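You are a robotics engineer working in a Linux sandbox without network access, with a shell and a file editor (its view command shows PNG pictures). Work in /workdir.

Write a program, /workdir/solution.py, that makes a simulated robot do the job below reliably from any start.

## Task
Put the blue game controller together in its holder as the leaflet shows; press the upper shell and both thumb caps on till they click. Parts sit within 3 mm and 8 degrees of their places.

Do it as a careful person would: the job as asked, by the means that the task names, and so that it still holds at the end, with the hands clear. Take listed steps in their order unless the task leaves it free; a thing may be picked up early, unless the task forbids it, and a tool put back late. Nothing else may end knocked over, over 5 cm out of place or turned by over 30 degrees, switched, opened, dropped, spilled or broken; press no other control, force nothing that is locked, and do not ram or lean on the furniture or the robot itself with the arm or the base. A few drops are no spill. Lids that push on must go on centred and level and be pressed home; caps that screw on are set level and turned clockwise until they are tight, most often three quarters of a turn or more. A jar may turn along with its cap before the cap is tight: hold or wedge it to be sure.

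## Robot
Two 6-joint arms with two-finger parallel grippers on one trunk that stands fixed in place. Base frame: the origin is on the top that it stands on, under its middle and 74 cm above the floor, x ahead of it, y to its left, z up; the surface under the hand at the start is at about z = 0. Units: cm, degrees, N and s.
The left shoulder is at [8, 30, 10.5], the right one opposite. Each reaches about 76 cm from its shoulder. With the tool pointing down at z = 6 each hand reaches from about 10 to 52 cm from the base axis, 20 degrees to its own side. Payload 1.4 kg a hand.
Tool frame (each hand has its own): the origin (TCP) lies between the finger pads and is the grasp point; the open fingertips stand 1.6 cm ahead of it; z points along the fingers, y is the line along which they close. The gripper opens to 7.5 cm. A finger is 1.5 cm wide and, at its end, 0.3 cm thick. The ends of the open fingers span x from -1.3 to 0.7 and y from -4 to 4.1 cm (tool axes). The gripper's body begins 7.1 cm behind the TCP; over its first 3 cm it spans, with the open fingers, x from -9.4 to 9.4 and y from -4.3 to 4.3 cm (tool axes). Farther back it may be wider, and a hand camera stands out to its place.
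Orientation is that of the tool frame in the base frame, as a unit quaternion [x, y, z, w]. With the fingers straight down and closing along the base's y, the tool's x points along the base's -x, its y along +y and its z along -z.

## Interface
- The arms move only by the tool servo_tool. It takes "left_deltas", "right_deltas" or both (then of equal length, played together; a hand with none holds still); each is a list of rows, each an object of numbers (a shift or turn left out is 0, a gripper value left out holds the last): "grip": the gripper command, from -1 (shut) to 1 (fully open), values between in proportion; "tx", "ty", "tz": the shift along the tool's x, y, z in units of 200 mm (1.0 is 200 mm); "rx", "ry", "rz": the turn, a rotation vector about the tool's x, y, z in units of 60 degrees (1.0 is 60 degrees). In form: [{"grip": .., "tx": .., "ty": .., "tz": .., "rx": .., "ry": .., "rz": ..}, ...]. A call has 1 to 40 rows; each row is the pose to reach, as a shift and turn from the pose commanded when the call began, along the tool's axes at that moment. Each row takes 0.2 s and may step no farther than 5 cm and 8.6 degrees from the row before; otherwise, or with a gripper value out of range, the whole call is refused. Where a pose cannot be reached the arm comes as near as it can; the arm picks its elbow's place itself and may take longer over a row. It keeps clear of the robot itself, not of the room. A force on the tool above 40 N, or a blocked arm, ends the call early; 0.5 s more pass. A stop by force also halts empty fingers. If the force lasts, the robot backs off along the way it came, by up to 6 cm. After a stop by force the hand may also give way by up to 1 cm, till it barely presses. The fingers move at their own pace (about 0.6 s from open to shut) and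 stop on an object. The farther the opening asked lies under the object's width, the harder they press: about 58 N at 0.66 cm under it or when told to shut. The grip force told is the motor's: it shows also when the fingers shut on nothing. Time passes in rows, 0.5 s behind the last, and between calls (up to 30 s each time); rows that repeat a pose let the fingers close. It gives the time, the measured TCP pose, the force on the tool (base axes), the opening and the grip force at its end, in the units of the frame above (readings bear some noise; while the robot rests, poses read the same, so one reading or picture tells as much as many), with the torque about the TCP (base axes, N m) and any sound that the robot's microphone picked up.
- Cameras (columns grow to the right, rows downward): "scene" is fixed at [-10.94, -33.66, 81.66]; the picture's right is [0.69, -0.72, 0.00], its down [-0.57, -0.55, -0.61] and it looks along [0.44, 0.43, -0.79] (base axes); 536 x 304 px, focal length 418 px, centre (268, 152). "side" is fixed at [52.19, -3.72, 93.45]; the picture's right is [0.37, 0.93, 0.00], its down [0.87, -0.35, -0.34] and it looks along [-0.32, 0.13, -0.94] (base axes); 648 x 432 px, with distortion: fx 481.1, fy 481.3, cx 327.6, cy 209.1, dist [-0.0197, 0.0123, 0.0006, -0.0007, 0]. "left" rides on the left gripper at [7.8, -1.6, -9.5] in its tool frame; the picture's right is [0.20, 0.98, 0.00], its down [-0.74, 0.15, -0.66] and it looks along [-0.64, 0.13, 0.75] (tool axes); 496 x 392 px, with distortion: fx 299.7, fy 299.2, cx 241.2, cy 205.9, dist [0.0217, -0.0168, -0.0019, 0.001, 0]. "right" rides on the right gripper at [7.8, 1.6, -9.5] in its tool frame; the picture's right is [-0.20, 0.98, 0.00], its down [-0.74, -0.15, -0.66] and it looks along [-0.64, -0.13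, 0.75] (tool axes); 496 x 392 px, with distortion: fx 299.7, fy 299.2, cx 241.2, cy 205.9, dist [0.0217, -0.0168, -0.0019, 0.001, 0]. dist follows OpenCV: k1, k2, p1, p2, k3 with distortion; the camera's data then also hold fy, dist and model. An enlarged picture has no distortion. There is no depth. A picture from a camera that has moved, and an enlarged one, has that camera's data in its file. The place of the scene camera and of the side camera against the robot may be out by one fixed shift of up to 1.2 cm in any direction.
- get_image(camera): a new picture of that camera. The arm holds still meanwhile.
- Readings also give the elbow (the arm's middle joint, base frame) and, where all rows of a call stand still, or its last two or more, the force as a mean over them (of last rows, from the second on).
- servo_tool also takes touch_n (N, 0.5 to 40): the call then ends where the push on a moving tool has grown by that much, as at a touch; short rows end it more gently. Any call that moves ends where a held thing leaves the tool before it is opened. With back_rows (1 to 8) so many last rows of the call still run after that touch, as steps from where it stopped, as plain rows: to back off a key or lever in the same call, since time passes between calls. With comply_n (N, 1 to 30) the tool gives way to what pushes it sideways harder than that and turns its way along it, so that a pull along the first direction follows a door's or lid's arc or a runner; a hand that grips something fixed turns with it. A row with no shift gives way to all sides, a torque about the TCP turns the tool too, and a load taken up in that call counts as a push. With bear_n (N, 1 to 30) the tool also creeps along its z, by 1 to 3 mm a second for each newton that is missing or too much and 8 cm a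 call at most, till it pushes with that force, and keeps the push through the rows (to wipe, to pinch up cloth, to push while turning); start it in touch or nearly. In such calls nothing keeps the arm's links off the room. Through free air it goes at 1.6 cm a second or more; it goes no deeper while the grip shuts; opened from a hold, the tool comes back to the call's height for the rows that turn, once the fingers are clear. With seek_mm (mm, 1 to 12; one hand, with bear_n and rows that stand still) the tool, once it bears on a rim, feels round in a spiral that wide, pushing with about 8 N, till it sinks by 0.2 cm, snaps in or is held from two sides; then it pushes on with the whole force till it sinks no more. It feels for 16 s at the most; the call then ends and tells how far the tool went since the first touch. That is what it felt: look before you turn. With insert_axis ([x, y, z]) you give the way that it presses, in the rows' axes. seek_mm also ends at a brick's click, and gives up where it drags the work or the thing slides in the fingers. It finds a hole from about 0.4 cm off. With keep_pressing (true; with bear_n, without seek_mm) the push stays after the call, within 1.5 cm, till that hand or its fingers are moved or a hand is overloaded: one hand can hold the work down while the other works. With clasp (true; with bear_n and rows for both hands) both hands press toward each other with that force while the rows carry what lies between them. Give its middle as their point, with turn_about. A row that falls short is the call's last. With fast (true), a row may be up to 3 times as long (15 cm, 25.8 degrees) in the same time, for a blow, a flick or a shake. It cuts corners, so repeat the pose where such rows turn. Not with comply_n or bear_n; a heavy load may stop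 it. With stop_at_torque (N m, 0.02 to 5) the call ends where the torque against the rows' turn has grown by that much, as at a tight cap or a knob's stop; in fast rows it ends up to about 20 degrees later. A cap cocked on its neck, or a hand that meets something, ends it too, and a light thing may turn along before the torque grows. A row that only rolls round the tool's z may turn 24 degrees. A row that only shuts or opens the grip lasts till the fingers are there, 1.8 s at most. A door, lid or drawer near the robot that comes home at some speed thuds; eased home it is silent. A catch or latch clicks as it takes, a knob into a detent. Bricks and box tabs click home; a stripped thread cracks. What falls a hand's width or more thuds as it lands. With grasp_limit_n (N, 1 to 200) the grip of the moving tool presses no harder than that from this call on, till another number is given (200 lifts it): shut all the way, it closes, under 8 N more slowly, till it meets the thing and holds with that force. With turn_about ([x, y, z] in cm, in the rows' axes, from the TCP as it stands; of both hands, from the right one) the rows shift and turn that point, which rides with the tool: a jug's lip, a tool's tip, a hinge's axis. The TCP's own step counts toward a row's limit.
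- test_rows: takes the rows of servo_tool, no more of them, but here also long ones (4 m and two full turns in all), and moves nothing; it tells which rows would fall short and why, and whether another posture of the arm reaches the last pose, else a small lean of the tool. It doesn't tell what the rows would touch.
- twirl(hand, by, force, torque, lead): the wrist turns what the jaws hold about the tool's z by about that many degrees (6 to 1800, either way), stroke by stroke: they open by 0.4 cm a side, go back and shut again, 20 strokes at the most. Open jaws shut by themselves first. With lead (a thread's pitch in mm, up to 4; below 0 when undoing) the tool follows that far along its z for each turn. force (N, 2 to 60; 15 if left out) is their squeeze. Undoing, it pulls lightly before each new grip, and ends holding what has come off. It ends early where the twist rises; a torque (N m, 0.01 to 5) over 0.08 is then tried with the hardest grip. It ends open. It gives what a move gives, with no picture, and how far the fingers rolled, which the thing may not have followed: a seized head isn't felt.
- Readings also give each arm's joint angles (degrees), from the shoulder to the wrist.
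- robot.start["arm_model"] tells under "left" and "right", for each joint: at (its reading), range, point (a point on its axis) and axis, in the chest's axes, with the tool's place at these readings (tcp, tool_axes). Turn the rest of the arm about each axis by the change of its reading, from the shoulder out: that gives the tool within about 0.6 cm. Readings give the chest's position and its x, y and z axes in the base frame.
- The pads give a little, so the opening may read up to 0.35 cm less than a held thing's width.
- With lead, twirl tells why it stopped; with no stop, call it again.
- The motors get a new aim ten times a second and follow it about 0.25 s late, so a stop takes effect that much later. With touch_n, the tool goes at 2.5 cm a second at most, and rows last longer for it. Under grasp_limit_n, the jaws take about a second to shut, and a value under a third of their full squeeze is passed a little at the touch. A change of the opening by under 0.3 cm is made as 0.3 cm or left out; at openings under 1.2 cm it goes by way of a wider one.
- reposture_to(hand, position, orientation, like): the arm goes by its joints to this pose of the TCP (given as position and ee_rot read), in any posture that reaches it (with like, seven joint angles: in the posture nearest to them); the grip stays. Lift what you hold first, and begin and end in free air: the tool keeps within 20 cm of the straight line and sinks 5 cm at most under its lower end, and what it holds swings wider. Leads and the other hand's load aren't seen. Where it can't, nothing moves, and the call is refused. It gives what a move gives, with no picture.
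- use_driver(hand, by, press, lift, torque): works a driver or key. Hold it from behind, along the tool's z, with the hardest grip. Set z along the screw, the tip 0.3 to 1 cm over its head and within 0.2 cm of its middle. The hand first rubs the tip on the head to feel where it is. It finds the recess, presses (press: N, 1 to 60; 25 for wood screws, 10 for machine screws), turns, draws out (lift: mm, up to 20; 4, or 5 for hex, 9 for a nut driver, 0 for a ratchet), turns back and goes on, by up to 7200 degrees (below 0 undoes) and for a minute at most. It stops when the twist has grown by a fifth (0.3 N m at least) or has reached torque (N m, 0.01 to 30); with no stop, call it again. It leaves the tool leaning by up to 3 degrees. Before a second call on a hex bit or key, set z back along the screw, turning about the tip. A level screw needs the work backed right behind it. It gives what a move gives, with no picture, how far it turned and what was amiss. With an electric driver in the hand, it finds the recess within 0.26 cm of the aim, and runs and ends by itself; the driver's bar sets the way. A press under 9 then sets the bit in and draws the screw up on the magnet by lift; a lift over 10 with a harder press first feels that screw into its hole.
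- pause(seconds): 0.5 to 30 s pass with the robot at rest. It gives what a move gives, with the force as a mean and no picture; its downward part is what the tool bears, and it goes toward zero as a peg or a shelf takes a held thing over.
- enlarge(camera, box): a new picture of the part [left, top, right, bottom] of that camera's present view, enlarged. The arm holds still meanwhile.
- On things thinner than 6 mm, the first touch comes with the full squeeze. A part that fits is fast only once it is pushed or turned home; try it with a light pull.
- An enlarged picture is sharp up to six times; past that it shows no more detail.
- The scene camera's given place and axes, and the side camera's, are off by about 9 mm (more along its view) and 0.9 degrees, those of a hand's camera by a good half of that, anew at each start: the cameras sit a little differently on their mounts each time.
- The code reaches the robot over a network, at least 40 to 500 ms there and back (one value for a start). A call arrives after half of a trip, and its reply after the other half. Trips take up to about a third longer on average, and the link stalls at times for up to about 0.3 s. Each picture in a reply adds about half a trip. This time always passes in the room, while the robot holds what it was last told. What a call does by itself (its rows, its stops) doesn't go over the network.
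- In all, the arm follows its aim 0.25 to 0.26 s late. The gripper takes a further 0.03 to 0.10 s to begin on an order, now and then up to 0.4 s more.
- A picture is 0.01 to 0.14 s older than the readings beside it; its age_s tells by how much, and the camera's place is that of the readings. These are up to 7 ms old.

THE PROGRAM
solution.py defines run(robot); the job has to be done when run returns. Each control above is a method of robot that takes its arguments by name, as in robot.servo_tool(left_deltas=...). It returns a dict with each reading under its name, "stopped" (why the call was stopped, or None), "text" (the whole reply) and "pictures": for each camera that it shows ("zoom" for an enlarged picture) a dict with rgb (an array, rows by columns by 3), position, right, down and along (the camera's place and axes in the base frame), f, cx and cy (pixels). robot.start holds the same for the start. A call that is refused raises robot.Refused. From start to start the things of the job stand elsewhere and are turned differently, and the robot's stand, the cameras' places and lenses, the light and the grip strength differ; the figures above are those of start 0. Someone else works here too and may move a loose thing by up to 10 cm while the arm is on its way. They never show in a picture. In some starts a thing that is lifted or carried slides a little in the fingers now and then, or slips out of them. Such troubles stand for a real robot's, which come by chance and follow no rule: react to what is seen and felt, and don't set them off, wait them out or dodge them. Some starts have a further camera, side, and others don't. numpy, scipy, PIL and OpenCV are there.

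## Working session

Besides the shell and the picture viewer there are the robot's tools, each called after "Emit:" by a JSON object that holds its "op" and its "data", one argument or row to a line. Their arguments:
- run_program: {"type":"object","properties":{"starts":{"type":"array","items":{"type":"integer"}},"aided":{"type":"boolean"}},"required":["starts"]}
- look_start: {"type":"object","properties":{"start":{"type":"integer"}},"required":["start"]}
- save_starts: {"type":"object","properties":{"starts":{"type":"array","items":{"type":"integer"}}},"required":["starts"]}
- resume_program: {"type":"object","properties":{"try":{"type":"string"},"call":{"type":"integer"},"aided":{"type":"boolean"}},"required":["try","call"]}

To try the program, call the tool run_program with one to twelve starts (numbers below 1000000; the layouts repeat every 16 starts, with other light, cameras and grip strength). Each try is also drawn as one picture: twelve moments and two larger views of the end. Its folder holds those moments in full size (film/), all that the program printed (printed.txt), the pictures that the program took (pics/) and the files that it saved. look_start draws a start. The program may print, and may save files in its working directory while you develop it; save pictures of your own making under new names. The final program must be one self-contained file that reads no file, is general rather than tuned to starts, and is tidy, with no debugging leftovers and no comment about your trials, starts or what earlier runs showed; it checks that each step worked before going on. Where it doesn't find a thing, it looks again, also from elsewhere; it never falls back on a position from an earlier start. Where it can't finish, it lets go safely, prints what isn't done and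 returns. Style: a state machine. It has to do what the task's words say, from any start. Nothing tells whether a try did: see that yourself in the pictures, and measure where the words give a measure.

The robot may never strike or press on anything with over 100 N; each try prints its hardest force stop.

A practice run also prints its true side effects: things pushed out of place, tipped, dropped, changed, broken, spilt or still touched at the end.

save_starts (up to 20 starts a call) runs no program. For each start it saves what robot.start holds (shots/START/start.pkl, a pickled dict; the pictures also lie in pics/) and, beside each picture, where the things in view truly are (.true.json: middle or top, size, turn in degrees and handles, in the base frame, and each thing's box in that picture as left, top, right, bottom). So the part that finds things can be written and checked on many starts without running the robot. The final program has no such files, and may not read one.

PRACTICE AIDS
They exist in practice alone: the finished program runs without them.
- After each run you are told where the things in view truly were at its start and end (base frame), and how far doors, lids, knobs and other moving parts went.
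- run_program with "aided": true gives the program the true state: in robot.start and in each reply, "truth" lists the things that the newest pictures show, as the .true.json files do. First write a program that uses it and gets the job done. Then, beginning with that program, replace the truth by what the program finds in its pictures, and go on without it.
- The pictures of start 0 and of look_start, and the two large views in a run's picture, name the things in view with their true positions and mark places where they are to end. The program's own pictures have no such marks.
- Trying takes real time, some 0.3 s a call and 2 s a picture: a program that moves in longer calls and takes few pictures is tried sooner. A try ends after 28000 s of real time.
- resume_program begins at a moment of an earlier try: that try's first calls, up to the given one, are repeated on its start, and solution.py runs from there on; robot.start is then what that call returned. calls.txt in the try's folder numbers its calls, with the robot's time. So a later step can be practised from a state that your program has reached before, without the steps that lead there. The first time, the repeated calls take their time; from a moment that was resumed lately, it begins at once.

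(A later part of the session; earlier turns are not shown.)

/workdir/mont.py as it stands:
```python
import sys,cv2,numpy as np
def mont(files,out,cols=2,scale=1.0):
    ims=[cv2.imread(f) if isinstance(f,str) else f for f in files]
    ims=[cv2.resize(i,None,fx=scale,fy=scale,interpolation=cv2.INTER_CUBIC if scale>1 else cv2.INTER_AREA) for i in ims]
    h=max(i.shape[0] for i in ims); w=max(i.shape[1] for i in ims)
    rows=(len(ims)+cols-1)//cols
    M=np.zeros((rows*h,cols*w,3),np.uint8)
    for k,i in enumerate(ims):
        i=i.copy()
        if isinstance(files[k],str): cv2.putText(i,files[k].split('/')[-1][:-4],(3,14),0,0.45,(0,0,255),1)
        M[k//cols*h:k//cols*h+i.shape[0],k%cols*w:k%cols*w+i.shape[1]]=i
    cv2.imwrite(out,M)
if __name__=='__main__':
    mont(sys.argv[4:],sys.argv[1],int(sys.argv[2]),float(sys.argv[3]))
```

```bash
cd /workdir; cat src/j_job.py | sed -n 331,600p; cat src/g_parts.py
```

```text
    @staticmethod
    def check(stopped):
        if stopped:
            raise Setback(stopped)

    def holding(self):
        width = self.move.hold.width
        return max(width - (0.9 if self.move.part.soft else 0.55), 0.15) < self.hand.opening < width + 0.65

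    def check_hold(self):
        if not self.holding():
            raise Setback(f"the fingers stand {self.hand.opening:.1f} cm apart, not {self.move.hold.width:.1f}")

    def choose_move(self, part):
        part.moves += 1
        move = Planner(self.bench, part).choose(to_seat=part is self.part and not self.unsettled)
        if move is None or part.moves > 60:
            middle = apply(part.pose, part.middle)
            self.looks = itertools.chain(self.looks_near(middle), self.looks or self.looks_around(middle))
            part.pose = self.cover = None
            raise Setback(f"no way to fetch the {part.name}")
        self.move = move

    def easiest(self, part, holds):
        """The hold that suits the arm best at a part's seat, and the tool's pose there."""
        room = self.bench.room(self.bench.left)
        options = [(hold, self.seat(part) @ hold.tool()) for hold in holds]
        return min(options, key=lambda option: room.cost(option[1], option[0].width + 1, 2.0))

    def hovering(self, tool):
        """The pose over a tool pose at which the fingers and what they hold clear all things on the table."""
        low = apply(tool, (0, 0, FINGER_TIP))[2]
        if self.grip is not None:
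            low = min(low, apply(tool @ self.grip, self.move.part.outline)[:, 2].min())
        tops = [apply(part.pose, part.outline)[:, 2].max() + 1.5 for part in self.bench.lying()]
        return backed(tool, max(max(self.bench.assembly_height() + 2.0, HOVER, *tops) - low, 0.0))

    def travel(self, hand, goal, opening=None):
        """Take a hand to a pose over the table; the other one goes home first."""
        if hand is not self.hand:
            self.travel(self.hand, self.hand.home, FULL_OPENING)
            self.hand = hand
        way = self.bench.room(hand).route(goal, opening or hand.opening)
        if way is None:
            if self.grip is None and self.move is not None:
                self.move.part.failed_grasps.append(self.move.source @ self.move.grasp)
            raise Setback("no free way")
        self.check(hand.play(way, opening) or hand.go(goal))

    def let_go(self, opening):
        self.grip = None
        self.hand.set_fingers(opening)
        self.withdraw()

    def withdraw(self):
        """Draw the fingers out along their length."""
        hand = self.hand
        if self.hovering(hand.pose)[2, 3] > hand.pose[2, 3] + 0.7:
            hand.go(backed(hand.pose, 1.5), pace=0.75, gain=0.0)
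            hand.go(self.hovering(hand.pose))

    # ------------------------------------------------ looking

    def tour(self, unseen, stops):
        """Take the hands round until their cameras have had some cells in view."""
        for _ in range(stops):
            viewpoint = self.bench.viewpoint(unseen)
            if viewpoint is None:
                return
            hand, goal, shown = viewpoint
            self.travel(hand, goal, FULL_OPENING)
            unseen &= ~shown
            yield hand

    def looks_around(self, point):
        """Look for the part in one way after the other, beginning about a point.  One that has gone
        from its place and doesn't show upright nearby may have tipped over."""
        bench, part = self.bench, self.part
        on_holder = self.looks_at_holder(point)
        self.hand.set_fingers(FULL_OPENING)
        yield bench.search(self.hand)
        if bench.over_holder(point, 2.0):
            yield from on_holder
        yield from self.looks_near(point)
        yield from map(bench.search, bench.cameras)
        if part.moves and not part.fallen:
            bench.lose(part)
            yield from self.looks_near(point)
        yield from on_holder
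        yield from map(bench.search, itertools.chain(self.tour(bench.work_area(12), 12), bench.cameras))
        self.unsettled |= part.fallen

    def looks_near(self, point):
        nearby = self.bench.table & (np.linalg.norm(CELLS[..., :2] - point[:2], axis=-1) < 13)
        return map(self.bench.search, self.tour(nearby, 3))

    def looks_at_holder(self, point):
        for yaw in (0, -50) if self.part.fallen and self.unsettled else ():
            self.overlook_holder(yaw)
            yield self.bench.search_holder(self.bench.left, self.part, point)

    def overlook_holder(self, yaw):
        """Take the left hand high over the holder, and tell whether it shows there."""
        hand = self.bench.left
        self.travel(hand, self.bench.overlook(yaw), FULL_OPENING)
        if not hand.calibrated:
            hand.calibrate()
        return self.anchor_at_holder(6.0)

    def anchor_at_holder(self, radius):
        fit = self.bench.sight_holder(self.hand, self.hand.look(), radius)
        if fit is not None:
            self.hand.anchor(fit, self.bench.holder)
        return fit is not None

    def take_note(self, fit):
        """Take over a close fit of the part.  If it lies on the table, that also tells the hand's error."""
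        bench, hand, part, before = self.bench, self.hand, self.move.part, self.hand.pose
        low = apply(fit.pose, part.outline)[:, 2].min()
        if bench.lies_flat(part, fit.pose, max(hand.doubt[1] / 1.8, 1.0)):
            hand.anchor(fit, flat(*fit.pose[:2, 3], 0, yaw_of(fit.pose)))
            hand.shift((before - hand.pose)[:3, 3] * (1, 1, 0))
        elif (low < 0.3 or not part.broad) and not bench.over_holder(apply(fit.pose, part.middle)):
            hand.shift((0, 0, -low))
        part.pose = hand.pose @ inv(before) @ fit.pose

    def seat(self, part):
        return self.bench.holder @ part.seat

    def anchor_at_guides(self, part, views, in_front):
        """Put the hand's pose right by the things round a part's seat, if the views show them."""
        bench, hand = self.bench, self.hand
        guides, others = bench.assembly(part.guides)
        others += hand.in_front() + [in_front]
        fit = close_fit(views, guides, bench.holder, (1, 1, *hand.doubt, 3), others)
        guesses = [bench.holder @ flat(yaw=yaw) for yaw in range(-6, 7, 3)]
        for enough, radius in ((0.55, 2.0), (0.36, 6.0)):
            if fit.score >= enough:
                break
            doubt = np.maximum(hand.doubt, radius * np.array([0.1, 0.5, 0.5]))
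            for _, start in sweep(views[0], guides, guesses, radius, others):
                other = close_fit(views, guides, start, (1, 1, *doubt, 3), others)
                fit = other if other.score > fit.score + 0.04 else fit
        if fit.score > 0.3:
            hand.anchor(fit, bench.holder)
        return fit.score > 0.3

    def sight_seat(self, part):
        """Give a close view of a part's seat, or None if the things round it don't show."""
        hand = self.hand
        hand.set_fingers(FULL_OPENING)
        views = [hand.look(), hand.look(apply(self.seat(part), part.middle), norm(part.size) + 3)]
        if not self.anchor_at_guides(part, views, (part.mesh, self.seat(part))):
            return None
        views[1].pose = hand.pose @ hand.mount
        return views[1]

    def examine(self, part):
        """Whether the part shows in its seat, and its pose if it shows at all.  One that has yet to
        click may stand a little proud."""
        view, seat = self.sight_seat(part), self.seat(part)
        if view is None:
            return False, None
        others = self.hand.in_front() + [(self.bench.assembly()[0], self.bench.holder)]
        fit = close_fit([view], part.mesh, seat, (0.2, 0.2, 0.2, 3, 3, 0.01 if part.round else 3), others)
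        seen, expected = (apply(T, part.middle) for T in (fit.pose, seat))
        along_sight = reckoned(seen, view.pose[:3, 3], expected, (0.06, 0.06, 0.3), part.depth_doubt)
        miss = step_between(seat, along_sight @ fit.pose)
        seated = norm(miss[:2]) < 0.22 and abs(miss[2]) < (0.5 if part.presses else 0.2) and norm(miss[3:]) < 6
        return seated and fit.score > 0.3, fit.pose if part.shown_by(fit) else None

    def confirm(self, part):
        """Look whether a part that has been built in is still in its seat; if not, it is the next to be built in."""
        bench = self.bench
        above = bench.overlook(0) if part is bench.shell else self.hovering(self.easiest(part, part.holds)[1])
        self.travel(bench.left, above, FULL_OPENING)
        bench.set_built(part, False)
        seated, seen_at = self.examine(part)
        if not seated:
            self.turn_to(part)
            bench.lose(part, seen_at)
            raise Setback("it has been knocked out of its place")
        bench.set_built(part, True)

    # ------------------------------------------------ the held part

    def over_seat(self, height):
        """The tool's pose at which the held part is so high over its seat."""
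        return raised(self.seat(self.part), height) @ inv(self.grip)

    def held_middle(self):
        return apply(self.hand.pose @ self.grip, self.move.part.middle)

    def view_of_held(self):
        return self.hand.look(self.held_middle(), norm(self.move.part.size) + 1)

    def held_mesh(self):
        """The held part's shape: a soft one is squashed between the pads."""
        part, across = self.move.part, self.grip[1, :3]
        if not part.soft:
            return part.mesh
        squash = 1 - (self.hand.opening + 0.08) / self.move.hold.width
        return joined([(part.mesh, pose(rotation=np.eye(3) - squash * np.outer(across, across)))])

    def fit_held(self, views, others=(), shift=(0.05, 0.05, 0.2)):
        """See how the part sits in the fingers, if it shows.  It may have slid by `shift` since the last look."""
        hand, part, pinch = self.hand, self.move.part, self.move.hold.pinch
        expected, mesh, others = hand.pose @ self.grip, self.held_mesh(), hand.in_front() + list(others)
        pivot, slack = apply(expected, pinch), (0.3, 0.3, 0.3, *((0.7, 0.7, 0.01) if part.round else (1, 1, 3)))
        fit = close_fit(views, mesh, expected, slack, others)
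        if fit.score < 0.5:
            swings = [pose(pivot, turn(hand.pose[:3, 1] * angle)) @ pose(-pivot) for angle in range(-30, 31, 5)]
            swung = [swing @ expected for swing in swings]
            slid = close_fit(views, mesh, best_fit(views[0], mesh, swung, 1.0, slack, others).pose, slack, others)
            if slid.score > max(fit.score + 0.08, 0.45):
                fit, shift = slid, np.maximum(shift, 0.12)
        if fit.score < 0.2:
            return None
        along_sight = reckoned(apply(fit.pose, pinch), views[0].pose[:3, 3], pivot, shift, part.depth_doubt)
        self.grip = inv(hand.pose) @ along_sight @ fit.pose
        return fit

    def measure(self):
        """Fit the held part and its guides in the same pictures.  Gives the step from its seat to the part."""
        bench, hand, part = self.bench, self.hand, self.part
        self.check_hold()
        views = [hand.look(), hand.look(apply(hand.pose @ self.grip, part.focus), part.field)]
        held = self.fit_held(views[::-1] if part.broad else views[1:], [(bench.assembly()[0], bench.holder)])
        if held is None:
            raise Setback("it doesn't show between the fingers")
        if tilt_of(self.move.grasp @ self.grip) > 11 or held.score < 0.33:
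            raise Setback("it has shifted in the fingers")
        if not self.anchor_at_guides(part, views, (self.held_mesh(), held.pose)):
            raise Setback("the holder doesn't show as it should")
        return step_between(self.seat(part), hand.pose @ self.grip)


def run(robot):
    Job(robot).run()
# ---------------------------------------------------------------- the parts and how they are held

class Hold:
    """A way to hold a part: the tool's yaw against it, the width between the pads, the height of
    the fingertips above its underside and the middle of the pinch.  For a part that has tipped
    over these refer to a `frame` other than its own."""

    def __init__(self, yaw, width, tip, middle=(0.0, 0.0), frame=np.eye(4)):
        self.yaw, self.width, self.tip, self.middle, self.frame = yaw, width, tip, middle, frame
        self.pinch = apply(frame, (*middle, tip + 0.4))

    def tool(self, lean=0.0, cant=0.0):
        """The tool's pose in the part's frame.  A lean points the fingers away from the hand
        camera, a cant tips them sideways."""
        tool = DOWN @ pose(rotation=turn((0, -lean, 0)))
        corners = apply(tool, [(0.7, 0, FINGER_TIP), (-0.44, 0, FINGER_TIP)])
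        ahead = corners[:, 0].mean() + 0.1 - 0.011 * lean
        return (self.frame @ flat(*self.middle, self.tip, self.yaw) @ pose(rotation=turn((cant, 0, 0)))
                @ pose((-ahead, 0, -corners[:, 2].min())) @ tool)

    def squared(self, T):
        """What the pads make of a part's pose in the tool's frame when they shut on it."""
        across = (T @ self.tool())[:3, 1]
        pinch = apply(T, self.pinch)
        return pose(pinch * (1, 0, 1), turn(np.degrees(np.cross(across, (0, 1, 0))))) @ pose(-pinch) @ T


class Part:
    """A part of the controller.

    It looks the same after a turn by `period`, and `tilts` are the angles at which it may lie
    after a fall.  From above it shows as a patch of `tint` whose area lies within `areas`.
    `seat` is its place in the holder's frame, `entry` the height above that at which it may first
    touch, `home` the height under which it is in, and `guides` names what it is lined up with.
    `holds` serve to seat it, `spare_holds` only to move it about the table, and each list of
    `presses` to press it at one point till it clicks.  `pose` is where it lies, if known.
    """

    def __init__(self, name, mesh, period, tilts, tint, areas, seat, entry, guides, holds, spare_holds=(),
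                 home=0.18, presses=(), soft=False, close_up=None):
        self.name, self.mesh, self.period, self.tint, self.areas = name, mesh, period, tint, areas
        self.seat, self.entry, self.home, self.guides = seat, entry, home, guides
        self.holds, self.spare_holds, self.presses = holds, list(spare_holds), presses
        self.size = np.ptp(mesh.points, axis=0)
        self.middle = (mesh.points.min(0) + mesh.points.max(0)) / 2
        self.outline = np.vstack([mesh.points[mesh.lines].mean(1), mesh.points])
        self.round, self.broad, self.soft = period < 90, self.size[0] * self.size[1] > 12, soft
        self.depth_doubt = (0.7 if soft else 0.45) / self.size[0]
        self.focus, self.field = close_up or (self.middle, min(norm(self.size) + 2, 13))
        yaws = [0.0] if self.round else np.arange(0, period, 7.5)
        self.upright = [self.resting(turn((0, 0, yaw))) for yaw in yaws]
        self.tipped = [self.resting(turn((0, 0, yaw)) @ turn((tilt, 0, 0)) @ turn((0, 0, spin)))
                       for tilt in tilts for yaw in (yaws if tilt == 180 else np.arange(0, 360, 10))
                       for spin in ((0, 45) if period == 90 and tilt != 180 else (0,))]
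        self.pose, self.fallen, self.shifted = None, False, False
        self.failed_grasps, self.false_places = [], []
        self.setbacks = self.moves = self.approaches = self.pressings = 0

    def resting(self, rotation):
        """The pose at which the part, so turned, lies on the table with its middle over the origin."""
        T = pose(rotation=rotation) @ pose(-self.middle)
        return raised(T, -apply(T, self.mesh.points)[:, 2].min())

    def turned(self, T):
        """All the poses at which the part looks as it does at T."""
        return [T @ flat(yaw=yaw) for yaw in np.arange(0, 360, self.period)]

    def resembles(self, other):
        return other.tint == self.tint and norm(other.size - self.size) < 0.1

    def tipped_holds(self, T, endwise=False):
        """Holds on the part as it lies tipped at T.  They pinch it along an axis about which it can be
        turned upright, or `endwise` by its top and its underside."""
        middle, points, holds = apply(T, self.middle), apply(T, self.outline), []
        if endwise:
            yaws = np.degrees(np.arctan2(T[1, 2], T[0, 2])) + np.array([90, 270]) if abs(tilt_of(T) - 90) < 15 else []
        elif tilt_of(T) < 155:
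            yaws = np.degrees(np.arctan2(T[1, 2], T[0, 2])) + np.array([0, 180])
        else:
            yaws = np.degrees(np.arctan2(T[1, 0], T[0, 0])) + np.arange(0, 360, 30 if self.round else 90)
        for yaw in yaws:
            frame = flat(*middle[:2], points[:, 2].min(), yaw)
            width = np.ptp(apply(inv(frame), points)[:, 1])
            if width < FULL_OPENING - 1:
                holds.append(Hold(0, width, max(middle[2] - frame[2, 3] - 0.5, 0.25), frame=inv(T) @ frame))
        return holds

    def misgiving(self, tool):
        """The extra cost of a tool pose that is like some at which the part couldn't be taken."""
        return sum(12 * np.exp(-norm(T[:3, 3] - tool[:3, 3]) ** 2 / 8 - (angle_between(T, tool) / 25) ** 2)
                   for T in self.failed_grasps)

    def shown_by(self, fit):
        """Whether a fit is good enough.  It has to be better if it is the first to show the part so
        tipped, or if the part was sought there in vain."""
        middle = apply(fit.pose, self.middle)
        misses = sum(norm(middle[:2] - place[:2]) < 2.5 for place in self.false_places)
        known = (self.pose is not None and norm((apply(self.pose, self.middle) - middle)[:2]) < 1.5
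                 and self.pose[:3, 2] @ fit.pose[:3, 2] > 0.93)
        return fit.likeness > min(0.44 + (not known) * (0.1 * (tilt_of(fit.pose) > 30) + 0.06 * misses), 0.62)


def shell_with(parts):
    """The lower shell and some parts in it, as one part's mesh."""
    placed = [(LOWER_SHELL, np.eye(4))] + [(part.mesh, part.seat) for part in parts]
    return joined([(mesh, raised(T, -PLATE_TOP)) for mesh, T in placed])


def controller_parts():
    """The parts in the order of the leaflet."""
    def all_round(width, tip):
        return [Hold(yaw, width, tip) for yaw in (90, 60, 120, 30, 150)]

    def motor(name, mesh, x):
        return Part(name, mesh, 15, (90, 180), "warm", (0.7, 16), flat(x, -2.36, FLOOR), 0.62, shell,
                    all_round(1.98, 1.1))

    def cap(name, x):
        return Part(name, cap_shape, 15, (40, 68, 90, 180), "dark", (1.2, 16), board @ flat(x, 0.04, 1.29), 0.8,
                    ("board", "upper shell"), all_round(2.0, 0.75), home=0.4, presses=[all_round(0, 1.7)], soft=True)

    shell, board, cap_shape = ("lower shell",), flat(0, 1.83, POST_TOP), cap_mesh()
    parts = [
        motor("red motor", motor_mesh((150, 45, 35), 0.84), -5.92),
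        motor("yellow motor", motor_mesh((160, 130, 20), 0.595), 5.92),
        Part("battery", battery_mesh(), 180, (90, 180), "light", (4, 36), flat(0, 1.8, FLOOR), 0.35, shell,
             [Hold(90, 4.8, 0.55), Hold(0, 3.02, 0.55), Hold(180, 3.02, 0.55)], home=0.25),
        Part("board", board_mesh(), 360, (), "green", (8, 90), board, 0.6, shell,
             [Hold(yaw, 2.4, 0.2, (0, -0.8)) for yaw in (90, 270)],
             [Hold(yaw, 1.58, 0.4, (x, 0)) for yaw in range(0, 360, 90) for x in (5, -5)]
             + [Hold(yaw, 0.42, 1.4, (x, 0)) for yaw in range(15, 360, 30) for x in (5, -5)]),
        Part("key row", key_row_mesh(), 180, (90,), "warm", (1.5, 18), board @ flat(0, 1.448, 0.255), 0.33, ("board",),
             [Hold(90, 4.39, 0.9), Hold(0, 0.84, 0.75), Hold(180, 0.84, 0.75)],
             [Hold(0, 0.84, 0.7, (x, 0)) for x in (1.15, -1.15)]),
        Part("cross key", cross_key_mesh(), 90, (98, 180), "light", (1.5, 16), board @ flat(0, -0.8, 0.255), 0.33,
             ("board",), [Hold(90, 2.2, 0.85)], [Hold(45, 2.12, 0.7)]),
        Part("upper shell", upper_shell_mesh(), 360, (), "blue", (35, 190), flat(0, 0, RIM), 0.6, None,
             [Hold(yaw, 5.59, 0.7, (0, 1.83)) for yaw in (0, 180)],
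             [Hold(yaw + 9 * side, 3.85, 0.7, (5.9 * side, -2.2)) for yaw in (90, 270) for side in (1, -1)],
             home=0.25, close_up=((0, 2.0, 1.6), 6.0),
             presses=[[Hold(yaw, 5.4, 1.95, (0, y)) for yaw in (90, 270)] for y in (0.6, 1.6, -0.2)]),
        cap("left thumb cap", -5.0),
        cap("right thumb cap", 5.0),
    ]
    return [Part("lower shell", shell_with(parts), 360, (), "blue", (35, 190), flat(z=PLATE_TOP), 0.85, ("plate",),
                 [Hold(0, 5.59, 0.3, (-2.1, 1.83)), Hold(180, 5.59, 0.3, (2.1, 1.83))], home=0.25)] + parts
```

```bash
cd /workdir; ./lgc 052_start122 415 900 170 | cut -c1-170 | head -230
```

```text
[417 825s] #184 anchor_at_guides assembly score 0.71 n 739 at [36.81 12.33 -0.01] yaw -90.5 tilt 0.1 moved [ 0.04 -0.03 -0.01 -0.05 -0.08 -0.07] 
[417 825s] #185 examine upper shell score 0.82 n 282 at [36.84 12.36 1.76] yaw -90.1 tilt 0.9 moved [ 0.06 -0. -0.05 0.93 -0.17 0.35] 
[417 825s] reckoned off [ 0.06 -0.02 -0.04] shift [-0. -0. 0.01]
[417 825s] == next_part upper shell (t 0)
[417 825s] == plan left thumb cap (t 0)
[417 826s] move left left thumb cap cost 0.8 (90, 2.0, [0.0, 0.0]) open 3.6 tool yaw -15 tilt 15 from [45.88 -1.18 0. ] tilt 0 spot (array([25. , 7.5]), 180, 0) 
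[417 826s] == approach left thumb cap (t 0)
[420 830s] #186 locate left thumb cap score 0.21 n 117 at [47.93 -0.96 0.02] yaw 0.0 tilt 0.0 moved [-0.44 -0.07 0.02 0. 0. 0. ] left
[420 830s] PRINT left thumb cap: the left thumb cap isn't where it was seen
[420 830s] == recover left thumb cap (t 0)
[420 830s] == plan left thumb cap (t 0)
[420 830s] == search left thumb cap (t 0)
[425 842s] #189 sight_holder assembly score 0.77 n 248 at [37.67 12.46 0.44] yaw -90.5 tilt 0.2 moved [-0.33 0.23 0.44 0.01 -0.16 2.88] 
[426 843s] #191 locate left thumb cap score 0.15 n 142 at [ 9.59 -18.15 0.03] yaw 0.0 tilt 0.0 moved [-0.04 -0.23 0.03 0. 0. 0. ] left
[427 844s] #192 locate left thumb cap score 0.18 n 99 at [ 25.35 -38.08 0.06] yaw 0.0 tilt 0.0 moved [ 0.04 -0.02 0.06 0.01 0. 0. ] left
[428 845s] #193 locate left thumb cap score 0.28 n 101 at [ 26.66 -33.59 -0.03] yaw 0.0 tilt 0.0 moved [-0.3 -0.14 -0.03 0. 0. 0. ] left
[429 846s] #194 locate left thumb cap score 0.26 n 118 at [ 27.56 -28.49 -0.02] yaw -0.0 tilt 0.0 moved [ 0.04 -0.02 -0.02 0.01 -0. -0. ] left
[430 847s] #195 locate left thumb cap score 0.33 n 176 at [36.23 -3. -0.08] yaw 0.0 tilt 0.0 moved [-0.02 0. -0.08 -0. 0. 0. ] left
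[431 848s] #196 locate left thumb cap score 0.13 n 152 at [47.79 -7.35 0.01] yaw 0.0 tilt 0.0 moved [ 0.01 0.07 0.01 -0. -0. 0. ] left
[434 860s] #198 sight_holder assembly score 0.75 n 348 at [36.24 11.73 -0.39] yaw -90.2 tilt 0.8 moved [ 0.24 0.2 -0.39 -0.73 -0.25 0.16] 
[435 861s] #200 locate left thumb cap score 0.33 n 204 at [36.05 -3.34 -0.14] yaw -0.0 tilt 0.0 moved [ 0.02 -0.02 -0.14 0.01 0. -0. ] left
[438 875s] #202 sight_holder assembly score 0.74 n 561 at [36.68 12.06 -0.09] yaw -90.2 tilt 0.3 moved [-0.08 -0.06 -0.09 0.25 0.02 0.22] 
[439 879s] #205 sight_holder assembly score 0.82 n 122 at [36.09 10.16 0.53] yaw -90.1 tilt 0.2 moved [-0.37 -0.42 0.53 0.15 0.08 0.27] 
[440 880s] #207 locate left thumb cap score 0.27 n 77 at [-7.36 6.4 -0.05] yaw -0.0 tilt 0.0 moved [-0.07 -0.26 -0.05 -0. -0. -0. ] scene
[441 881s] #208 locate left thumb cap score 0.19 n 64 at [-5.08 44.6 -0.04] yaw -0.0 tilt 0.0 moved [ 0. -0.05 -0.04 0. 0. -0. ] scene
[442 882s] #209 locate left thumb cap score 0.32 n 76 at [ 8.94 38.23 -0.08] yaw 0.0 tilt 0.0 moved [-0.04 -0.01 -0.08 0. 0. 0. ] scene
[443 882s] #210 locate left thumb cap score 0.46 n 79 at [36.25 -3.94 -0.38] yaw 0.0 tilt 0.0 moved [ 0.33 0.17 -0.38 -0.01 0. 0. ] scene
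[443 883s] == plan left thumb cap (t 0)
[443 883s] == review left thumb cap (t 0)
[448 886s] #211 anchor_at_guides assembly score 0.78 n 365 at [36.68 12.59 0.09] yaw -90.9 tilt 1.0 moved [-0.09 0.23 0.09 0.94 0.15 -0.51] 
[448 890s] #212 examine lower shell score 0.72 n 539 at [36.83 12.43 0.57] yaw -90.2 tilt 0.5 moved [ 0.05 0.07 -0.03 0.14 0.5 0.18] 
[448 890s] reckoned off [ 0.07 0.06 -0.03] shift [-0. -0. 0.01]
[448 890s] == next_part left thumb cap (t 0)
[448 890s] == plan left thumb cap (t 0)
[448 892s] move left left thumb cap cost 1.9 (60, 2.0, [0.0, 0.0]) open 3.6 tool yaw 60 tilt 0 from [36.25 -3.94 0. ] tilt 0 spot None 
[448 892s] == approach left thumb cap (t 0)
[451 896s] #213 locate left thumb cap score 0.40 n 145 at [36.89 -3.79 -1.18] yaw -0.0 tilt 0.0 moved [ 0.27 0.62 -1.18 -0.01 0. -0. ] left
[452 897s] move left left thumb cap cost -0.5 (60, 2.0, [0.0, 0.0]) open 3.6 tool yaw 60 tilt 0 from [36.57 -3.86 -0. ] tilt 0 spot None AT
[453 898s] == come_down left thumb cap (t 0)
[455 899s] #215 come_down left thumb cap score 0.36 n 340 at [36.71 -3.73 -0.08] yaw -0.0 tilt 0.0 moved [ 0.15 0.13 -0.08 0. -0. -0. ] 
[457 900s] #216 come_down left thumb cap score 0.37 n 328 at [36.73 -3.73 0.07] yaw -0.0 tilt 0.0 moved [ 0.02 0.01 0.07 0.02 -0.01 -0. ] 
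[459 902s] #217 come_down left thumb cap score 0.33 n 309 at [36.76 -3.51 -0.25] yaw -0.0 tilt 0.0 moved [ 0.02 0.22 -0.25 -0.03 0. 0. ] 
[463 904s] == grasp left thumb cap (t 441)
[465 907s] #218 fit_held assembly score 0.30 n 220 at [36.49 -3.52 0.02] yaw -0.2 tilt 0.3 moved [-0.17 -0.08 0.02 0.15 0.44 -0. ] 
[465 910s] #219 fit_held assembly score 0.34 n 231 at [36.7 -3.31 0.41] yaw -0.3 tilt 25.6 moved [ 0.01 -0.01 0.03 0.06 -0.4 -0.15] 
[466 912s] == carry left thumb cap (t 445)
[470 918s] #220 fit_held assembly score 0.27 n 177 at [38.57 17.45 6.36] yaw -90.5 tilt 0.7 moved [-0.12 0.07 0.2 0.35 0.14 -0. ] 
[470 922s] #221 fit_held assembly score 0.32 n 163 at [38.96 17.12 6.61] yaw -90.4 tilt 29.3 moved [-0.03 0. 0.03 -0.07 0.31 -0.13] 
[470 922s] PRINT left thumb cap: it has shifted in the fingers
[470 922s] == recover left thumb cap (t 0)
[472 925s] == set_aside left thumb cap (t 453)
[476 930s] #223 fit_held assembly score 0.28 n 227 at [25.09 7.7 6.31] yaw -150.1 tilt 0.1 moved [-0.01 0.1 0.02 -0.14 -0.09 0. ] 
[476 931s] #224 fit_held assembly score 0.34 n 191 at [25.07 7.14 6.64] yaw -149.6 tilt 30.7 moved [ 0.01 -0. 0.02 -0.41 -0.25 0.14] 
[483 938s] == plan left thumb cap (t 464)
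[483 938s] == review left thumb cap (t 464)
[488 944s] #225 anchor_at_guides assembly score 0.59 n 538 at [36.55 12.33 1.44] yaw -90.2 tilt 0.1 moved [-0.23 -0.03 1.44 -0.09 0.09 0.21] 
[488 949s] #226 examine lower shell score 0.73 n 549 at [36.82 12.42 0.58] yaw -90.2 tilt 0.4 moved [ 0.05 0.06 -0.02 0.15 0.35 0.19] 
[488 949s] reckoned off [ 0.06 0.05 -0.02] shift [-0. -0. 0.01]
[488 949s] == next_part left thumb cap (t 0)
[488 949s] == plan left thumb cap (t 0)
[488 949s] move left left thumb cap cost 0.0 (60, 2.0, [0.0, 0.0]) open 3.6 tool yaw -45 tilt 0 from [24.92 7.47 0. ] tilt 0 spot None 
[488 949s] == approach left thumb cap (t 0)
[491 953s] #227 locate left thumb cap score 0.43 n 159 at [25.04 7.92 -1.06] yaw -0.0 tilt 0.0 moved [ 0.45 -0.23 -1.06 -0. -0.01 -0. ] left
[492 955s] move left left thumb cap cost -2.5 (60, 2.0, [0.0, 0.0]) open 3.6 tool yaw -45 tilt 0 from [24.98 7.69 0. ] tilt 0 spot None AT
[493 955s] == come_down left thumb cap (t 0)
[495 956s] #229 come_down left thumb cap score 0.33 n 335 at [25.31 7.47 -0.39] yaw -105.0 tilt 0.0 moved [ 0.33 -0.22 -0.39 0. 0.01 -0. ] 
[497 958s] #230 come_down left thumb cap score 0.31 n 326 at [25.25 7.47 0.03] yaw -105.0 tilt 0.0 moved [-0.06 -0.01 0.03 -0.01 -0.01 -0. ] 
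[499 960s] #231 come_down left thumb cap score 0.33 n 320 at [25.19 7.36 0.04] yaw -105.0 tilt 0.0 moved [-0.07 -0.1 0.04 0. -0. 0. ] 
[500 960s] == grasp left thumb cap (t 479)
[502 962s] #232 fit_held assembly score 0.30 n 231 at [25.25 7.48 0.16] yaw -104.8 tilt 0.3 moved [ 0.05 0.1 0.16 0.41 -0.15 -0. ] 
[502 964s] #233 fit_held assembly score 0.34 n 265 at [25.28 7.39 0.27] yaw -104.8 tilt 9.1 moved [-0.03 0.04 0.06 0.29 -0.03 0.04] 
[503 966s] == carry left thumb cap (t 484)
[507 970s] #234 fit_held assembly score 0.30 n 187 at [38.45 17.47 6.53] yaw -90.3 tilt 0.4 moved [-0.21 0.11 0.3 0.72 0.13 0. ] 
[507 975s] #235 fit_held assembly score 0.34 n 188 at [38.84 17.14 6.79] yaw -90.2 tilt 29.8 moved [-0.04 0.01 0.05 -0.13 0.31 -0.16] 
[507 975s] PRINT left thumb cap: it has shifted in the fingers
[507 975s] == recover left thumb cap (t 0)
[509 978s] == set_aside left thumb cap (t 490)
[513 982s] #237 fit_held assembly score 0.24 n 225 at [25.09 7.64 6.29] yaw -150.2 tilt 0.3 moved [-0. 0.11 0.1 0.27 -0.24 0. ] 
[513 983s] #238 fit_held assembly score 0.32 n 196 at [25.08 6.96 6.34] yaw -149.7 tilt 30.3 moved [ 0. -0.02 -0.02 -0.1 -0.07 0.04] 
[518 987s] == plan left thumb cap (t 499)
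[518 987s] == review left thumb cap (t 499)
[523 992s] #239 anchor_at_guides assembly score 0.44 n 416 at [36.94 12.61 0.36] yaw -90.4 tilt 0.7 moved [ 0.16 0.25 0.36 0.54 -0.36 -0.01] 
[523 993s] #240 anchor_at_guides assembly score 0.60 n 576 at [36.82 12.12 1.37] yaw -90.4 tilt 0.2 moved [-0.6 0.4 1.37 -0.14 0.08 -2.99] 
[523 996s] #241 examine lower shell score 0.73 n 519 at [36.84 12.41 0.57] yaw -90.1 tilt 0.5 moved [ 0.06 0.05 -0.03 0.45 0.03 0.28] 
[523 996s] reckoned off [ 0.06 0.03 -0.02] shift [-0. -0. 0.01]
[523 996s] == next_part left thumb cap (t 0)
[523 996s] == plan left thumb cap (t 0)
[523 997s] move left left thumb cap cost 0.0 (60, 2.0, [0.0, 0.0]) open 3.6 tool yaw -45 tilt 0 from [25.06 7.47 0. ] tilt 0 spot None 
[523 997s] == approach left thumb cap (t 0)
[526 1000s] #242 locate left thumb cap score 0.40 n 161 at [24.98 8.12 -1. ] yaw 0.0 tilt 0.0 moved [ 0.46 -0.28 -1. 0. 0.01 0. ] left
[527 1001s] move left left thumb cap cost -2.5 (60, 2.0, [0.0, 0.0]) open 3.6 tool yaw -45 tilt 0 from [25.02 7.79 -0. ] tilt 0 spot None AT
[528 1002s] == come_down left thumb cap (t 0)
[530 1003s] #244 come_down left thumb cap score 0.35 n 334 at [25.31 7.72 -0.44] yaw -105.0 tilt 0.0 moved [ 0.28 -0.07 -0.44 0.01 0.02 -0. ] 
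[532 1004s] #245 come_down left thumb cap score 0.32 n 333 at [25.24 7.61 0.06] yaw -105.0 tilt 0.0 moved [-0.07 -0.11 0.06 0.01 0.01 -0. ] 
[534 1006s] #246 come_down left thumb cap score 0.31 n 320 at [25.23 7.59 0.05] yaw -105.0 tilt 0.0 moved [-0.01 -0.02 0.05 0.03 0. -0. ] 
[535 1006s] == grasp left thumb cap (t 514)
[537 1008s] #247 fit_held assembly score 0.30 n 230 at [25.2 7.56 0.04] yaw -104.9 tilt 0.7 moved [ 0.07 0.08 0.04 -0.64 -0.2 0. ] 
[537 1009s] #248 fit_held assembly score 0.33 n 262 at [25.14 7.55 0.28] yaw -104.9 tilt 9.0 moved [-0.03 0.03 0.05 0.1 0.07 0. ] 
[538 1011s] == carry left thumb cap (t 519)
[542 1015s] #249 fit_held assembly score 0.29 n 183 at [38.56 17.39 6.54] yaw -90.4 tilt 0.8 moved [-0.15 0.08 0.22 0.83 -0.03 0.01] 
[542 1018s] #250 fit_held assembly score 0.33 n 222 at [38.67 17.32 6.67] yaw -90.4 tilt 10.8 moved [-0. 0.01 0.02 0.12 -0.3 0.05] 
[542 1018s] PRINT left thumb cap: it has shifted in the fingers
[542 1018s] == recover left thumb cap (t 0)
[544 1022s] == set_aside left thumb cap (t 525)
[548 1025s] #252 fit_held assembly score 0.27 n 237 at [24.94 7.87 6.23] yaw -150.2 tilt 0.7 moved [-0.06 0.23 0.17 0.23 -0. -0. ] 
[548 1026s] #253 fit_held assembly score 0.29 n 213 at [24.97 7.11 5.93] yaw -150.0 tilt 19.0 moved [-0. -0.02 -0.04 0.18 0.11 -0.04] 
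[555 1033s] == plan left thumb cap (t 536)
[555 1033s] == review left thumb cap (t 536)
[560 1037s] #254 anchor_at_guides assembly score 0.45 n 438 at [37.08 12.52 0.41] yaw -90.4 tilt 0.9 moved [ 0.3 0.15 0.41 0.76 -0.41 0.04] 
[560 1038s] #255 anchor_at_guides assembly score 0.45 n 414 at [37.07 12.53 0.37] yaw -90.4 tilt 1.0 moved [-0.14 -0.21 0.37 0.93 -0.38 0. ] 
[560 1042s] #256 examine lower shell score 0.70 n 565 at [36.73 12. 1.5 ] yaw -90.3 tilt 0.7 moved [-0.05 -0.36 0.9 -0.41 0.51 0.16] 
[560 1042s] reckoned off [-0.02 -0.34 0.89] shift [ 0.01 0. -0.01]
[560 1042s] PRINT lower shell: it has been knocked out of its place
[560 1042s] == recover lower shell (t 0)
[560 1042s] == plan lower shell (t 0)
[560 1042s] move left lower shell cost 0.5 (0, 5.59, [-2.1, 1.8]) open 7.2 tool yaw -90 tilt 1 from [36.73 12. 1.5 ] tilt 1 spot (array([37.5 , 32.41]), 0, 0) 
[560 1042s] == approach lower shell (t 0)
[563 1046s] #257 sight_holder assembly score 0.43 n 270 at [36.82 11.32 1. ] yaw -90.6 tilt 0.2 moved [-0.15 0.23 1. -0.14 -0.16 -0.22] 
[564 1078s] #258 locate lower shell score 0.66 n 453 at [36.82 13.06 0.58] yaw -90.4 tilt 0.2 moved [-0.02 -0.53 -0.92 0.2 -0.53 -0.17] left
[565 1085s] move left lower shell cost 5.2 (0, 5.59, [-2.1, 1.8]) open 7.2 tool yaw -90 tilt 0 from [36.82 13.06 0.58] tilt 0 spot (array([37.5 , 32.41]), 0, 0) AT
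[566 1085s] == come_down lower shell (t 0)
[568 1089s] #260 come_down lower shell score 0.67 n 479 at [36.83 13.01 0.59] yaw -90.4 tilt 0.3 moved [ 0.02 -0.06 0.01 -0.09 -0.04 -0.02] 
[570 1094s] #261 come_down lower shell score 0.67 n 482 at [36.85 13. 0.61] yaw -90.5 tilt 0.3 moved [ 0.02 -0. 0.02 0.03 0.01 -0.05] 
[572 1099s] #262 come_down lower shell score 0.64 n 472 at [36.83 12.99 0.54] yaw -90.6 tilt 0.3 moved [-0.03 -0.01 -0.06 0.13 0.35 -0.12] 
[575 1101s] == grasp lower shell (t 573)
[577 1105s] #263 fit_held lower shell score 0.61 n 457 at [36.9 13.08 0.61] yaw -90.5 tilt 0.2 moved [ 0.02 0.1 0.07 -0.06 -0.28 0.02] 
[578 1111s] == set_aside lower shell (t 578)
[579 1116s] STOP stopped in row 7 (left hand): the held thing left the tool; the commanded pose is now the measured one
[579 1116s] SAYS ['stopped in row 7 (left hand): the held thing left the tool; the commanded pose is now the measured one']
[579 1116s] PRINT lower shell: stopped in row 7 (left hand): the held thing left the tool; the commanded pose is now the measured one
[579 1116s] == recover lower shell (t 581)
[580 1117s] PRINT lower shell: slipped out of the fingers
[580 1117s] == plan lower shell (t 581)
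[580 1117s] == search lower shell (t 581)
[582 1119s] #264 sight_holder assembly score 0.44 n 220 at [36.3 13.01 0.02] yaw -90.1 tilt 0.5 moved [ 0.11 0.05 0.02 -0.04 0.49 0.29] 
[585 1126s] #267 sight_holder assembly score 0.57 n 125 at [37.25 12.53 0.16] yaw -90.2 tilt 0.6 moved [-0.1 0.03 0.16 0.51 -0.24 0.2 ] 
[586 1139s] #269 locate lower shell score 0.69 n 394 at [38.78 20.03 0.72] yaw -60.9 tilt 6.5 moved [ 0.27 -1.19 0.72 -6.06 -2.26 -0.93] left
[586 1139s] == plan lower shell (t 0)
[586 1139s] move left lower shell cost 15.5 (0, 5.59, [-2.1, 1.8]) open 7.2 tool yaw -61 tilt 33 from [38.78 20.03 0.87] tilt 6 spot (array([17.42, -2.54]), -60, 0) 
[586 1139s] == approach lower shell (t 0)
[589 1146s] #271 sight_holder assembly score 0.41 n 271 at [36.67 12.31 -0.27] yaw -90.3 tilt 0.2 moved [ 0.08 -0.5 -0.27 -0.17 -0.17 0.16] 
[590 1161s] #272 locate lower shell score 0.74 n 382 at [38.68 19.69 0.44] yaw -60.8 tilt 7.4 moved [ 0.46 -0.81 -0.43 -0.47 -1.32 0.18] left
[591 1169s] move left lower shell cost 50.9 (0, 5.59, [-2.1, 1.8]) open 7.2 tool yaw -61 tilt 8 from [38.68 19.69 0.44] tilt 7 spot (array([20. , -2.59]), 0, 0) 
[591 1169s] == approach lower shell (t 0)
[594 1172s] #274 sight_holder assembly score 0.48 n 292 at [36.34 12.25 -0.01] yaw -91.0 tilt 0.6 moved [ 0.08 -0.04 -0.01 -0.56 0.18 -0.62] 
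[595 1187s] #275 locate lower shell score 0.72 n 412 at [38.71 20.13 0.86] yaw -61.0 tilt 6.7 moved [ 0.75 -0.11 -1.52 6.27 -11.64 1.47] left
[596 1195s] move left lower shell cost 10.5 (0, 5.59, [-2.1, 1.8]) open 7.2 tool yaw -61 tilt 8 from [38.71 20.13 0.86] tilt 7 spot (array([20. , -2.59]), 0, 0) AT
[597 1196s] == come_down lower shell (t 0)
[599 1198s] #277 come_down lower shell score 0.70 n 469 at [38.69 20.29 0.82] yaw -60.8 tilt 6.9 moved [-0.01 0.17 -0.04 -0.1 -0.2 0.25] 
[601 1202s] #278 come_down lower shell score 0.70 n 479 at [38.77 20.28 0.85] yaw -60.7 tilt 7.0 moved [ 0.08 -0.01 0.03 -0. -0.18 0.12] 
[603 1207s] #279 come_down lower shell score 0.65 n 466 at [38.8 20.22 0.82] yaw -60.7 tilt 6.9 moved [ 0.02 -0.06 -0.03 -0.07 0.25 -0.04] 
[607 1209s] == grasp lower shell (t 644)
[609 1214s] #280 fit_held lower shell score 0.59 n 458 at [38.71 20.16 0.84] yaw -61.0 tilt 7.0 moved [ 0.01 -0.01 0.01 0.06 -0.09 -0.24] 
[610 1219s] == set_aside lower shell (t 648)
[614 1230s] #282 fit_held lower shell score 0.63 n 458 at [21.53 -2.57 5.51] yaw 0.2 tilt 0.6 moved [ 0.01 0.01 -0.03 0.38 -0.1 0.05] 
[620 1242s] == plan lower shell (t 660)
[620 1242s] == review lower shell (t 660)
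[620 1242s] == next_part lower shell (t 660)
[620 1242s] == plan lower shell (t 660)
[620 1242s] move left lower shell cost 0.0 (0, 5.59, [-2.1, 1.8]) open 7.2 tool yaw 0 tilt 0 from [19.92 -2.94 0. ] tilt 0 spot None AT
[620 1242s] == approach lower shell (t 660)
[623 1252s] #283 locate lower shell score 0.74 n 457 at [20. -3.04 -0.05] yaw -0.1 tilt 1.0 moved [ 0.09 -0.1 -0.05 -0.67 0.7 7.35] left
[624 1257s] move left lower shell cost -1.5 (0, 5.59, [-2.1, 1.8]) open 7.2 tool yaw -0 tilt 0 from [20. -2.94 0. ] tilt 0 spot None AT
[625 1257s] == come_down lower shell (t 0)
[627 1260s] #285 come_down lower shell score 0.72 n 483 at [20.14 -2.95 -0.03] yaw 0.2 tilt 0.1 moved [ 0.13 -0.01 -0.03 -0.07 0.09 0.35] 
[629 1263s] #286 come_down lower shell score 0.70 n 477 at [20.12 -2.91 -0.01] yaw 0.3 tilt 0.2 moved [-0.03 0.03 -0.01 0.13 -0.15 0.06] 
[631 1267s] #287 come_down lower shell score 0.67 n 475 at [20.05 -3. 0.03] yaw 0.1 tilt 0.4 moved [-0.05 -0.07 0.03 -0.41 0.01 -0.12] 
[635 1270s] == grasp lower shell (t 680)
[637 1274s] #288 fit_held lower shell score 0.67 n 455 at [20.01 -3.03 0.01] yaw 0.1 tilt 0.1 moved [-0.04 0.02 0. 0.06 -0.07 -0.02] 
[638 1279s] == carry lower shell (t 685)
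[642 1292s] #289 fit_held lower shell score 0.57 n 842 at [36.74 12.31 5.75] yaw -90.6 tilt 0.2 moved [-0.01 -0. 0. -0.08 0.1 -0.05] 
[642 1293s] #290 anchor_at_guides assembly score 0.84 n 133 at [36.96 12.42 -0.11] yaw -90.2 tilt 1.2 moved [ 0.18 0.05 -0.11 0.86 -0.87 0.23] 
[642 1293s] miss [-0.13 -0.02 5.26 -0.89 1.03 -0.4 ] F [-6.3 4.1 -3.6] grip [-0. 0.01 -0.09 -0.04 -0.23 -0.07]
[642 1293s] == insert lower shell (t 0)
[646 1305s] #291 fit_held lower shell score 0.56 n 826 at [36.87 12.38 1.69] yaw -90.2 tilt 0.2 moved [ 0. -0. -0. 0.02 -0.12 -0.03] 
[646 1305s] #292 anchor_at_guides assembly score 0.77 n 217 at [36.85 12.33 -0.02] yaw -90.4 tilt 0.3 moved [ 0.08 -0.03 -0.02 -0.05 -0.25 0.02] 
[646 1305s] miss [0.03 0.05 1.11 0.16 0.04 0.2 ] F [ 0.5 0.2 -1.7] grip [ 0. 0.01 -0.09 0.09 -0.2 -0.1 ]
[649 1314s] #293 fit_held lower shell score 0.56 n 828 at [36.79 12.41 1.72] yaw -90.2 tilt 0.2 moved [-0. 0. 0. -0.01 0.06 -0.02] 
[649 1315s] #294 anchor_at_guides assembly score 0.76 n 219 at [36.76 12.37 0. ] yaw -90.4 tilt 0.3 moved [-0.02 0. 0. 0.02 -0.27 -0.03] 
[649 1315s] miss [0.04 0.05 1.11 0.13 0.37 0.21] F [ 0.6 -0.6 -1.6] grip [-0. 0.01 -0.09 0.02 -0.22 -0.12]
[653 1326s] #295 fit_held lower shell score 0.56 n 816 at [36.84 12.23 0.69] yaw -90.2 tilt 0.2 moved [ 0.01 -0.01 -0.01 0.05 -0.09 0.02] 
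[653 1326s] #296 anchor_at_guides assembly score 0.79 n 257 at [36.84 12.3 -0.03] yaw -90.3 tilt 0.8 moved [ 0.06 -0.07 -0.03 -0.17 0.77 0.13] 
[653 1326s] miss [-0. -0.07 0.12 0.19 -0.98 0.11] F [ 3.6 -3.2 2.4] grip [ 0.01 0.01 -0.1 0.12 -0.17 -0.1 ]
[653 1326s] == release lower shell (t 0)
[657 1337s] == inspect lower shell (t 709)
[660 1339s] #297 anchor_at_guides assembly score 0.86 n 314 at [36.75 12.46 0.04] yaw -90.5 tilt 0.4 moved [-0.02 0.09 0.04 0.41 -0.03 -0.11] 
[660 1341s] #298 examine lower shell score 0.68 n 450 at [36.75 12.3 0.56] yaw -90.2 tilt 0.7 moved [-0.02 -0.06 -0.04 -0.26 0.68 0.24] 
[660 1341s] reckoned off [ 0.01 -0.05 -0.03] shift [-0. 0. 0.01]
[660 1341s] == review lower shell (t 0)
[665 1346s] #299 anchor_at_guides assembly score 0.83 n 309 at [36.45 12.31 -0.08] yaw -90.3 tilt 0.8 moved [-0.32 -0.06 -0.08 -0.51 0.57 0.07] 
[665 1348s] #300 examine lower shell score 0.70 n 564 at [36.77 12.33 0.59] yaw -90.1 tilt 0.8 moved [-0. -0.03 -0.01 -0.24 0.75 0.28] 
[665 1348s] reckoned off [ 0.03 -0.02 -0.01] shift [-0. -0. 0.]
[665 1348s] == next_part lower shell (t 0)
[665 1348s] == plan left thumb cap (t 0)
[665 1348s] move left left thumb cap cost 0.0 (60, 2.0, [0.0, 0.0]) open 3.6 tool yaw -45 tilt 0 from [25.06 7.48 0. ] tilt 0 spot None 
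[665 1348s] == approach left thumb cap (t 0)
[668 1351s] #301 locate left thumb cap score 0.40 n 163 at [25. 8.3 -1.01] yaw -0.0 tilt 0.0 moved [ 0.52 -0.25 -1.01 0.01 0.02 -0. ] left
[669 1352s] move left left thumb cap cost -2.5 (60, 2.0, [0.0, 0.0]) open 3.6 tool yaw -45 tilt 0 from [25.03 7.89 -0. ] tilt 0 spot None AT
[670 1352s] == come_down left thumb cap (t 0)
[672 1353s] #303 come_down left thumb cap score 0.36 n 345 at [25.12 7.88 -0.18] yaw -105.0 tilt 0.0 moved [ 0.09 -0.01 -0.18 -0.01 -0.01 -0. ] 
[674 1354s] #304 come_down left thumb cap score 0.35 n 316 at [25.12 7.88 0.05] yaw -105.0 tilt 0.0 moved [ 0. -0. 0.05 -0.01 -0. 0. ] 
[676 1355s] #305 come_down left thumb cap score 0.32 n 318 at [25.1 7.85 0.03] yaw -105.0 tilt 0.0 moved [-0.02 -0.02 0.03 0.01 -0.02 -0. ] 
[679 1357s] == grasp left thumb cap (t 728)
[681 1359s] #306 fit_held assembly score 0.30 n 238 at [25.32 8. 0.1 ] yaw -104.7 tilt 0.6 moved [ 0.15 0.06 0.1 -0.25 -0.56 0. ] 
[681 1360s] #307 fit_held assembly score 0.32 n 195 at [25.7 7.52 0.19] yaw -104.7 tilt 30.2 moved [-0.03 0.02 0.09 -0.36 -0.35 -0. ] 
[682 1363s] == carry left thumb cap (t 733)
[686 1366s] #308 fit_held assembly score 0.28 n 171 at [38.63 17.22 6.31] yaw -90.5 tilt 0.8 moved [-0.09 0. 0.03 0.78 0.42 -0. ] 
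[686 1368s] #309 fit_held assembly score 0.25 n 225 at [38.12 17.08 6. ] yaw -90.5 tilt 14.7 moved [ 0.01 -0.01 -0.03 -0. 0.27 -0.04] 
[686 1368s] PRINT left thumb cap: it has shifted in the fingers
[686 1368s] == recover left thumb cap (t 0)
[688 1371s] == set_aside left thumb cap (t 739)
[692 1376s] #311 fit_held assembly score 0.28 n 203 at [25.26 7.63 6.3 ] yaw -150.0 tilt 0.7 moved [ 0.22 -0.08 0.19 0.58 -0.48 -0. ] 
[692 1376s] #312 fit_held assembly score 0.35 n 188 at [25.01 7.08 6.28] yaw -149.6 tilt 30.9 moved [-0. -0.01 0. -0.43 0.14 -0.08] 
[699 1384s] == plan left thumb cap (t 751)
[699 1384s] == review left thumb cap (t 751)
[704 1388s] #313 anchor_at_guides assembly score 0.49 n 455 at [37.05 12.2 0.46] yaw -90.4 tilt 1.9 moved [ 0.28 -0.16 0.46 1.83 -0.47 -0.02] 
[704 1388s] #314 anchor_at_guides assembly score 0.49 n 442 at [37.06 12.23 0.38] yaw -90.4 tilt 2.0 moved [-0.21 -0.26 0.38 1.95 -0.42 0.01] 
[704 1390s] #315 examine lower shell score 0.70 n 565 at [36.71 12.17 1.2 ] yaw -90.0 tilt 2.0 moved [-0.06 -0.19 0.6 -1.82 0.94 0.43] 
[704 1390s] reckoned off [-0.02 -0.12 0.59] shift [ 0. 0. -0.01]
[704 1390s] PRINT lower shell: it has been knocked out of its place
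[704 1390s] == recover lower shell (t 0)
[704 1390s] == plan lower shell (t 0)
[704 1390s] move left lower shell cost 0.5 (0, 5.59, [-2.1, 1.8]) open 7.2 tool yaw -90 tilt 2 from [36.71 12.17 1.2 ] tilt 2 spot (array([17.42, -2.54]), -60, 0) 
[704 1390s] == approach lower shell (t 0)
[707 1394s] #316 sight_holder assembly score 0.41 n 277 at [36.92 11.39 0.82] yaw -90.6 tilt 1.4 moved [-0.09 0.31 0.82 -1.33 -0.29 -0.15] 
[708 1410s] #317 locate lower shell score 0.66 n 449 at [36.92 12.21 1.37] yaw -90.3 tilt 1.8 moved [ 0.02 0. 0.17 0.17 -0.35 -0.33] left
[709 1418s] move left lower shell cost -2.0 (0, 5.59, [-2.1, 1.8]) open 7.2 tool yaw -90 tilt 2 from [36.92 12.21 1.37] tilt 2 spot (array([17.42, -2.54]), -60, 0) AT
[710 1418s] == come_down lower shell (t 0)
[712 1420s] #319 come_down lower shell score 0.66 n 484 at [36.86 12.19 1.34] yaw -90.3 tilt 1.8 moved [-0.06 -0.02 -0.04 0.02 0.19 -0.02] 
[714 1424s] #320 come_down lower shell score 0.66 n 474 at [36.91 12.22 1.33] yaw -90.4 tilt 1.8 moved [ 0.05 0.02 -0. -0.02 -0. -0.05] 
```

```bash
cd /workdir; ls runs/052_start122/f | grep -E "^(195|200|210|213|215|217|218|219|220|254|256)_.*jpg"; cd runs/052_start122/f; python3 /workdir/mont.py /tmp/m.png 4 1.0 $(ls | grep -E "^(195|200|210|213|215|217|218|220)_.*jpg")
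```

```text
195_locate_left_thumb_cap_0.33.jpg
200_locate_left_thumb_cap_0.33.jpg
210_locate_left_thumb_cap_0.46.jpg
213_locate_left_thumb_cap_0.40.jpg
215_come_down_left_thumb_cap_0.36.jpg
217_come_down_left_thumb_cap_0.33.jpg
218_fit_held_assembly_0.30.jpg
219_fit_held_assembly_0.34.jpg
220_fit_held_assembly_0.27.jpg
254_anchor_at_guides_assembly_0.45.jpg
256_examine_lower_shell_0.70.jpg
```

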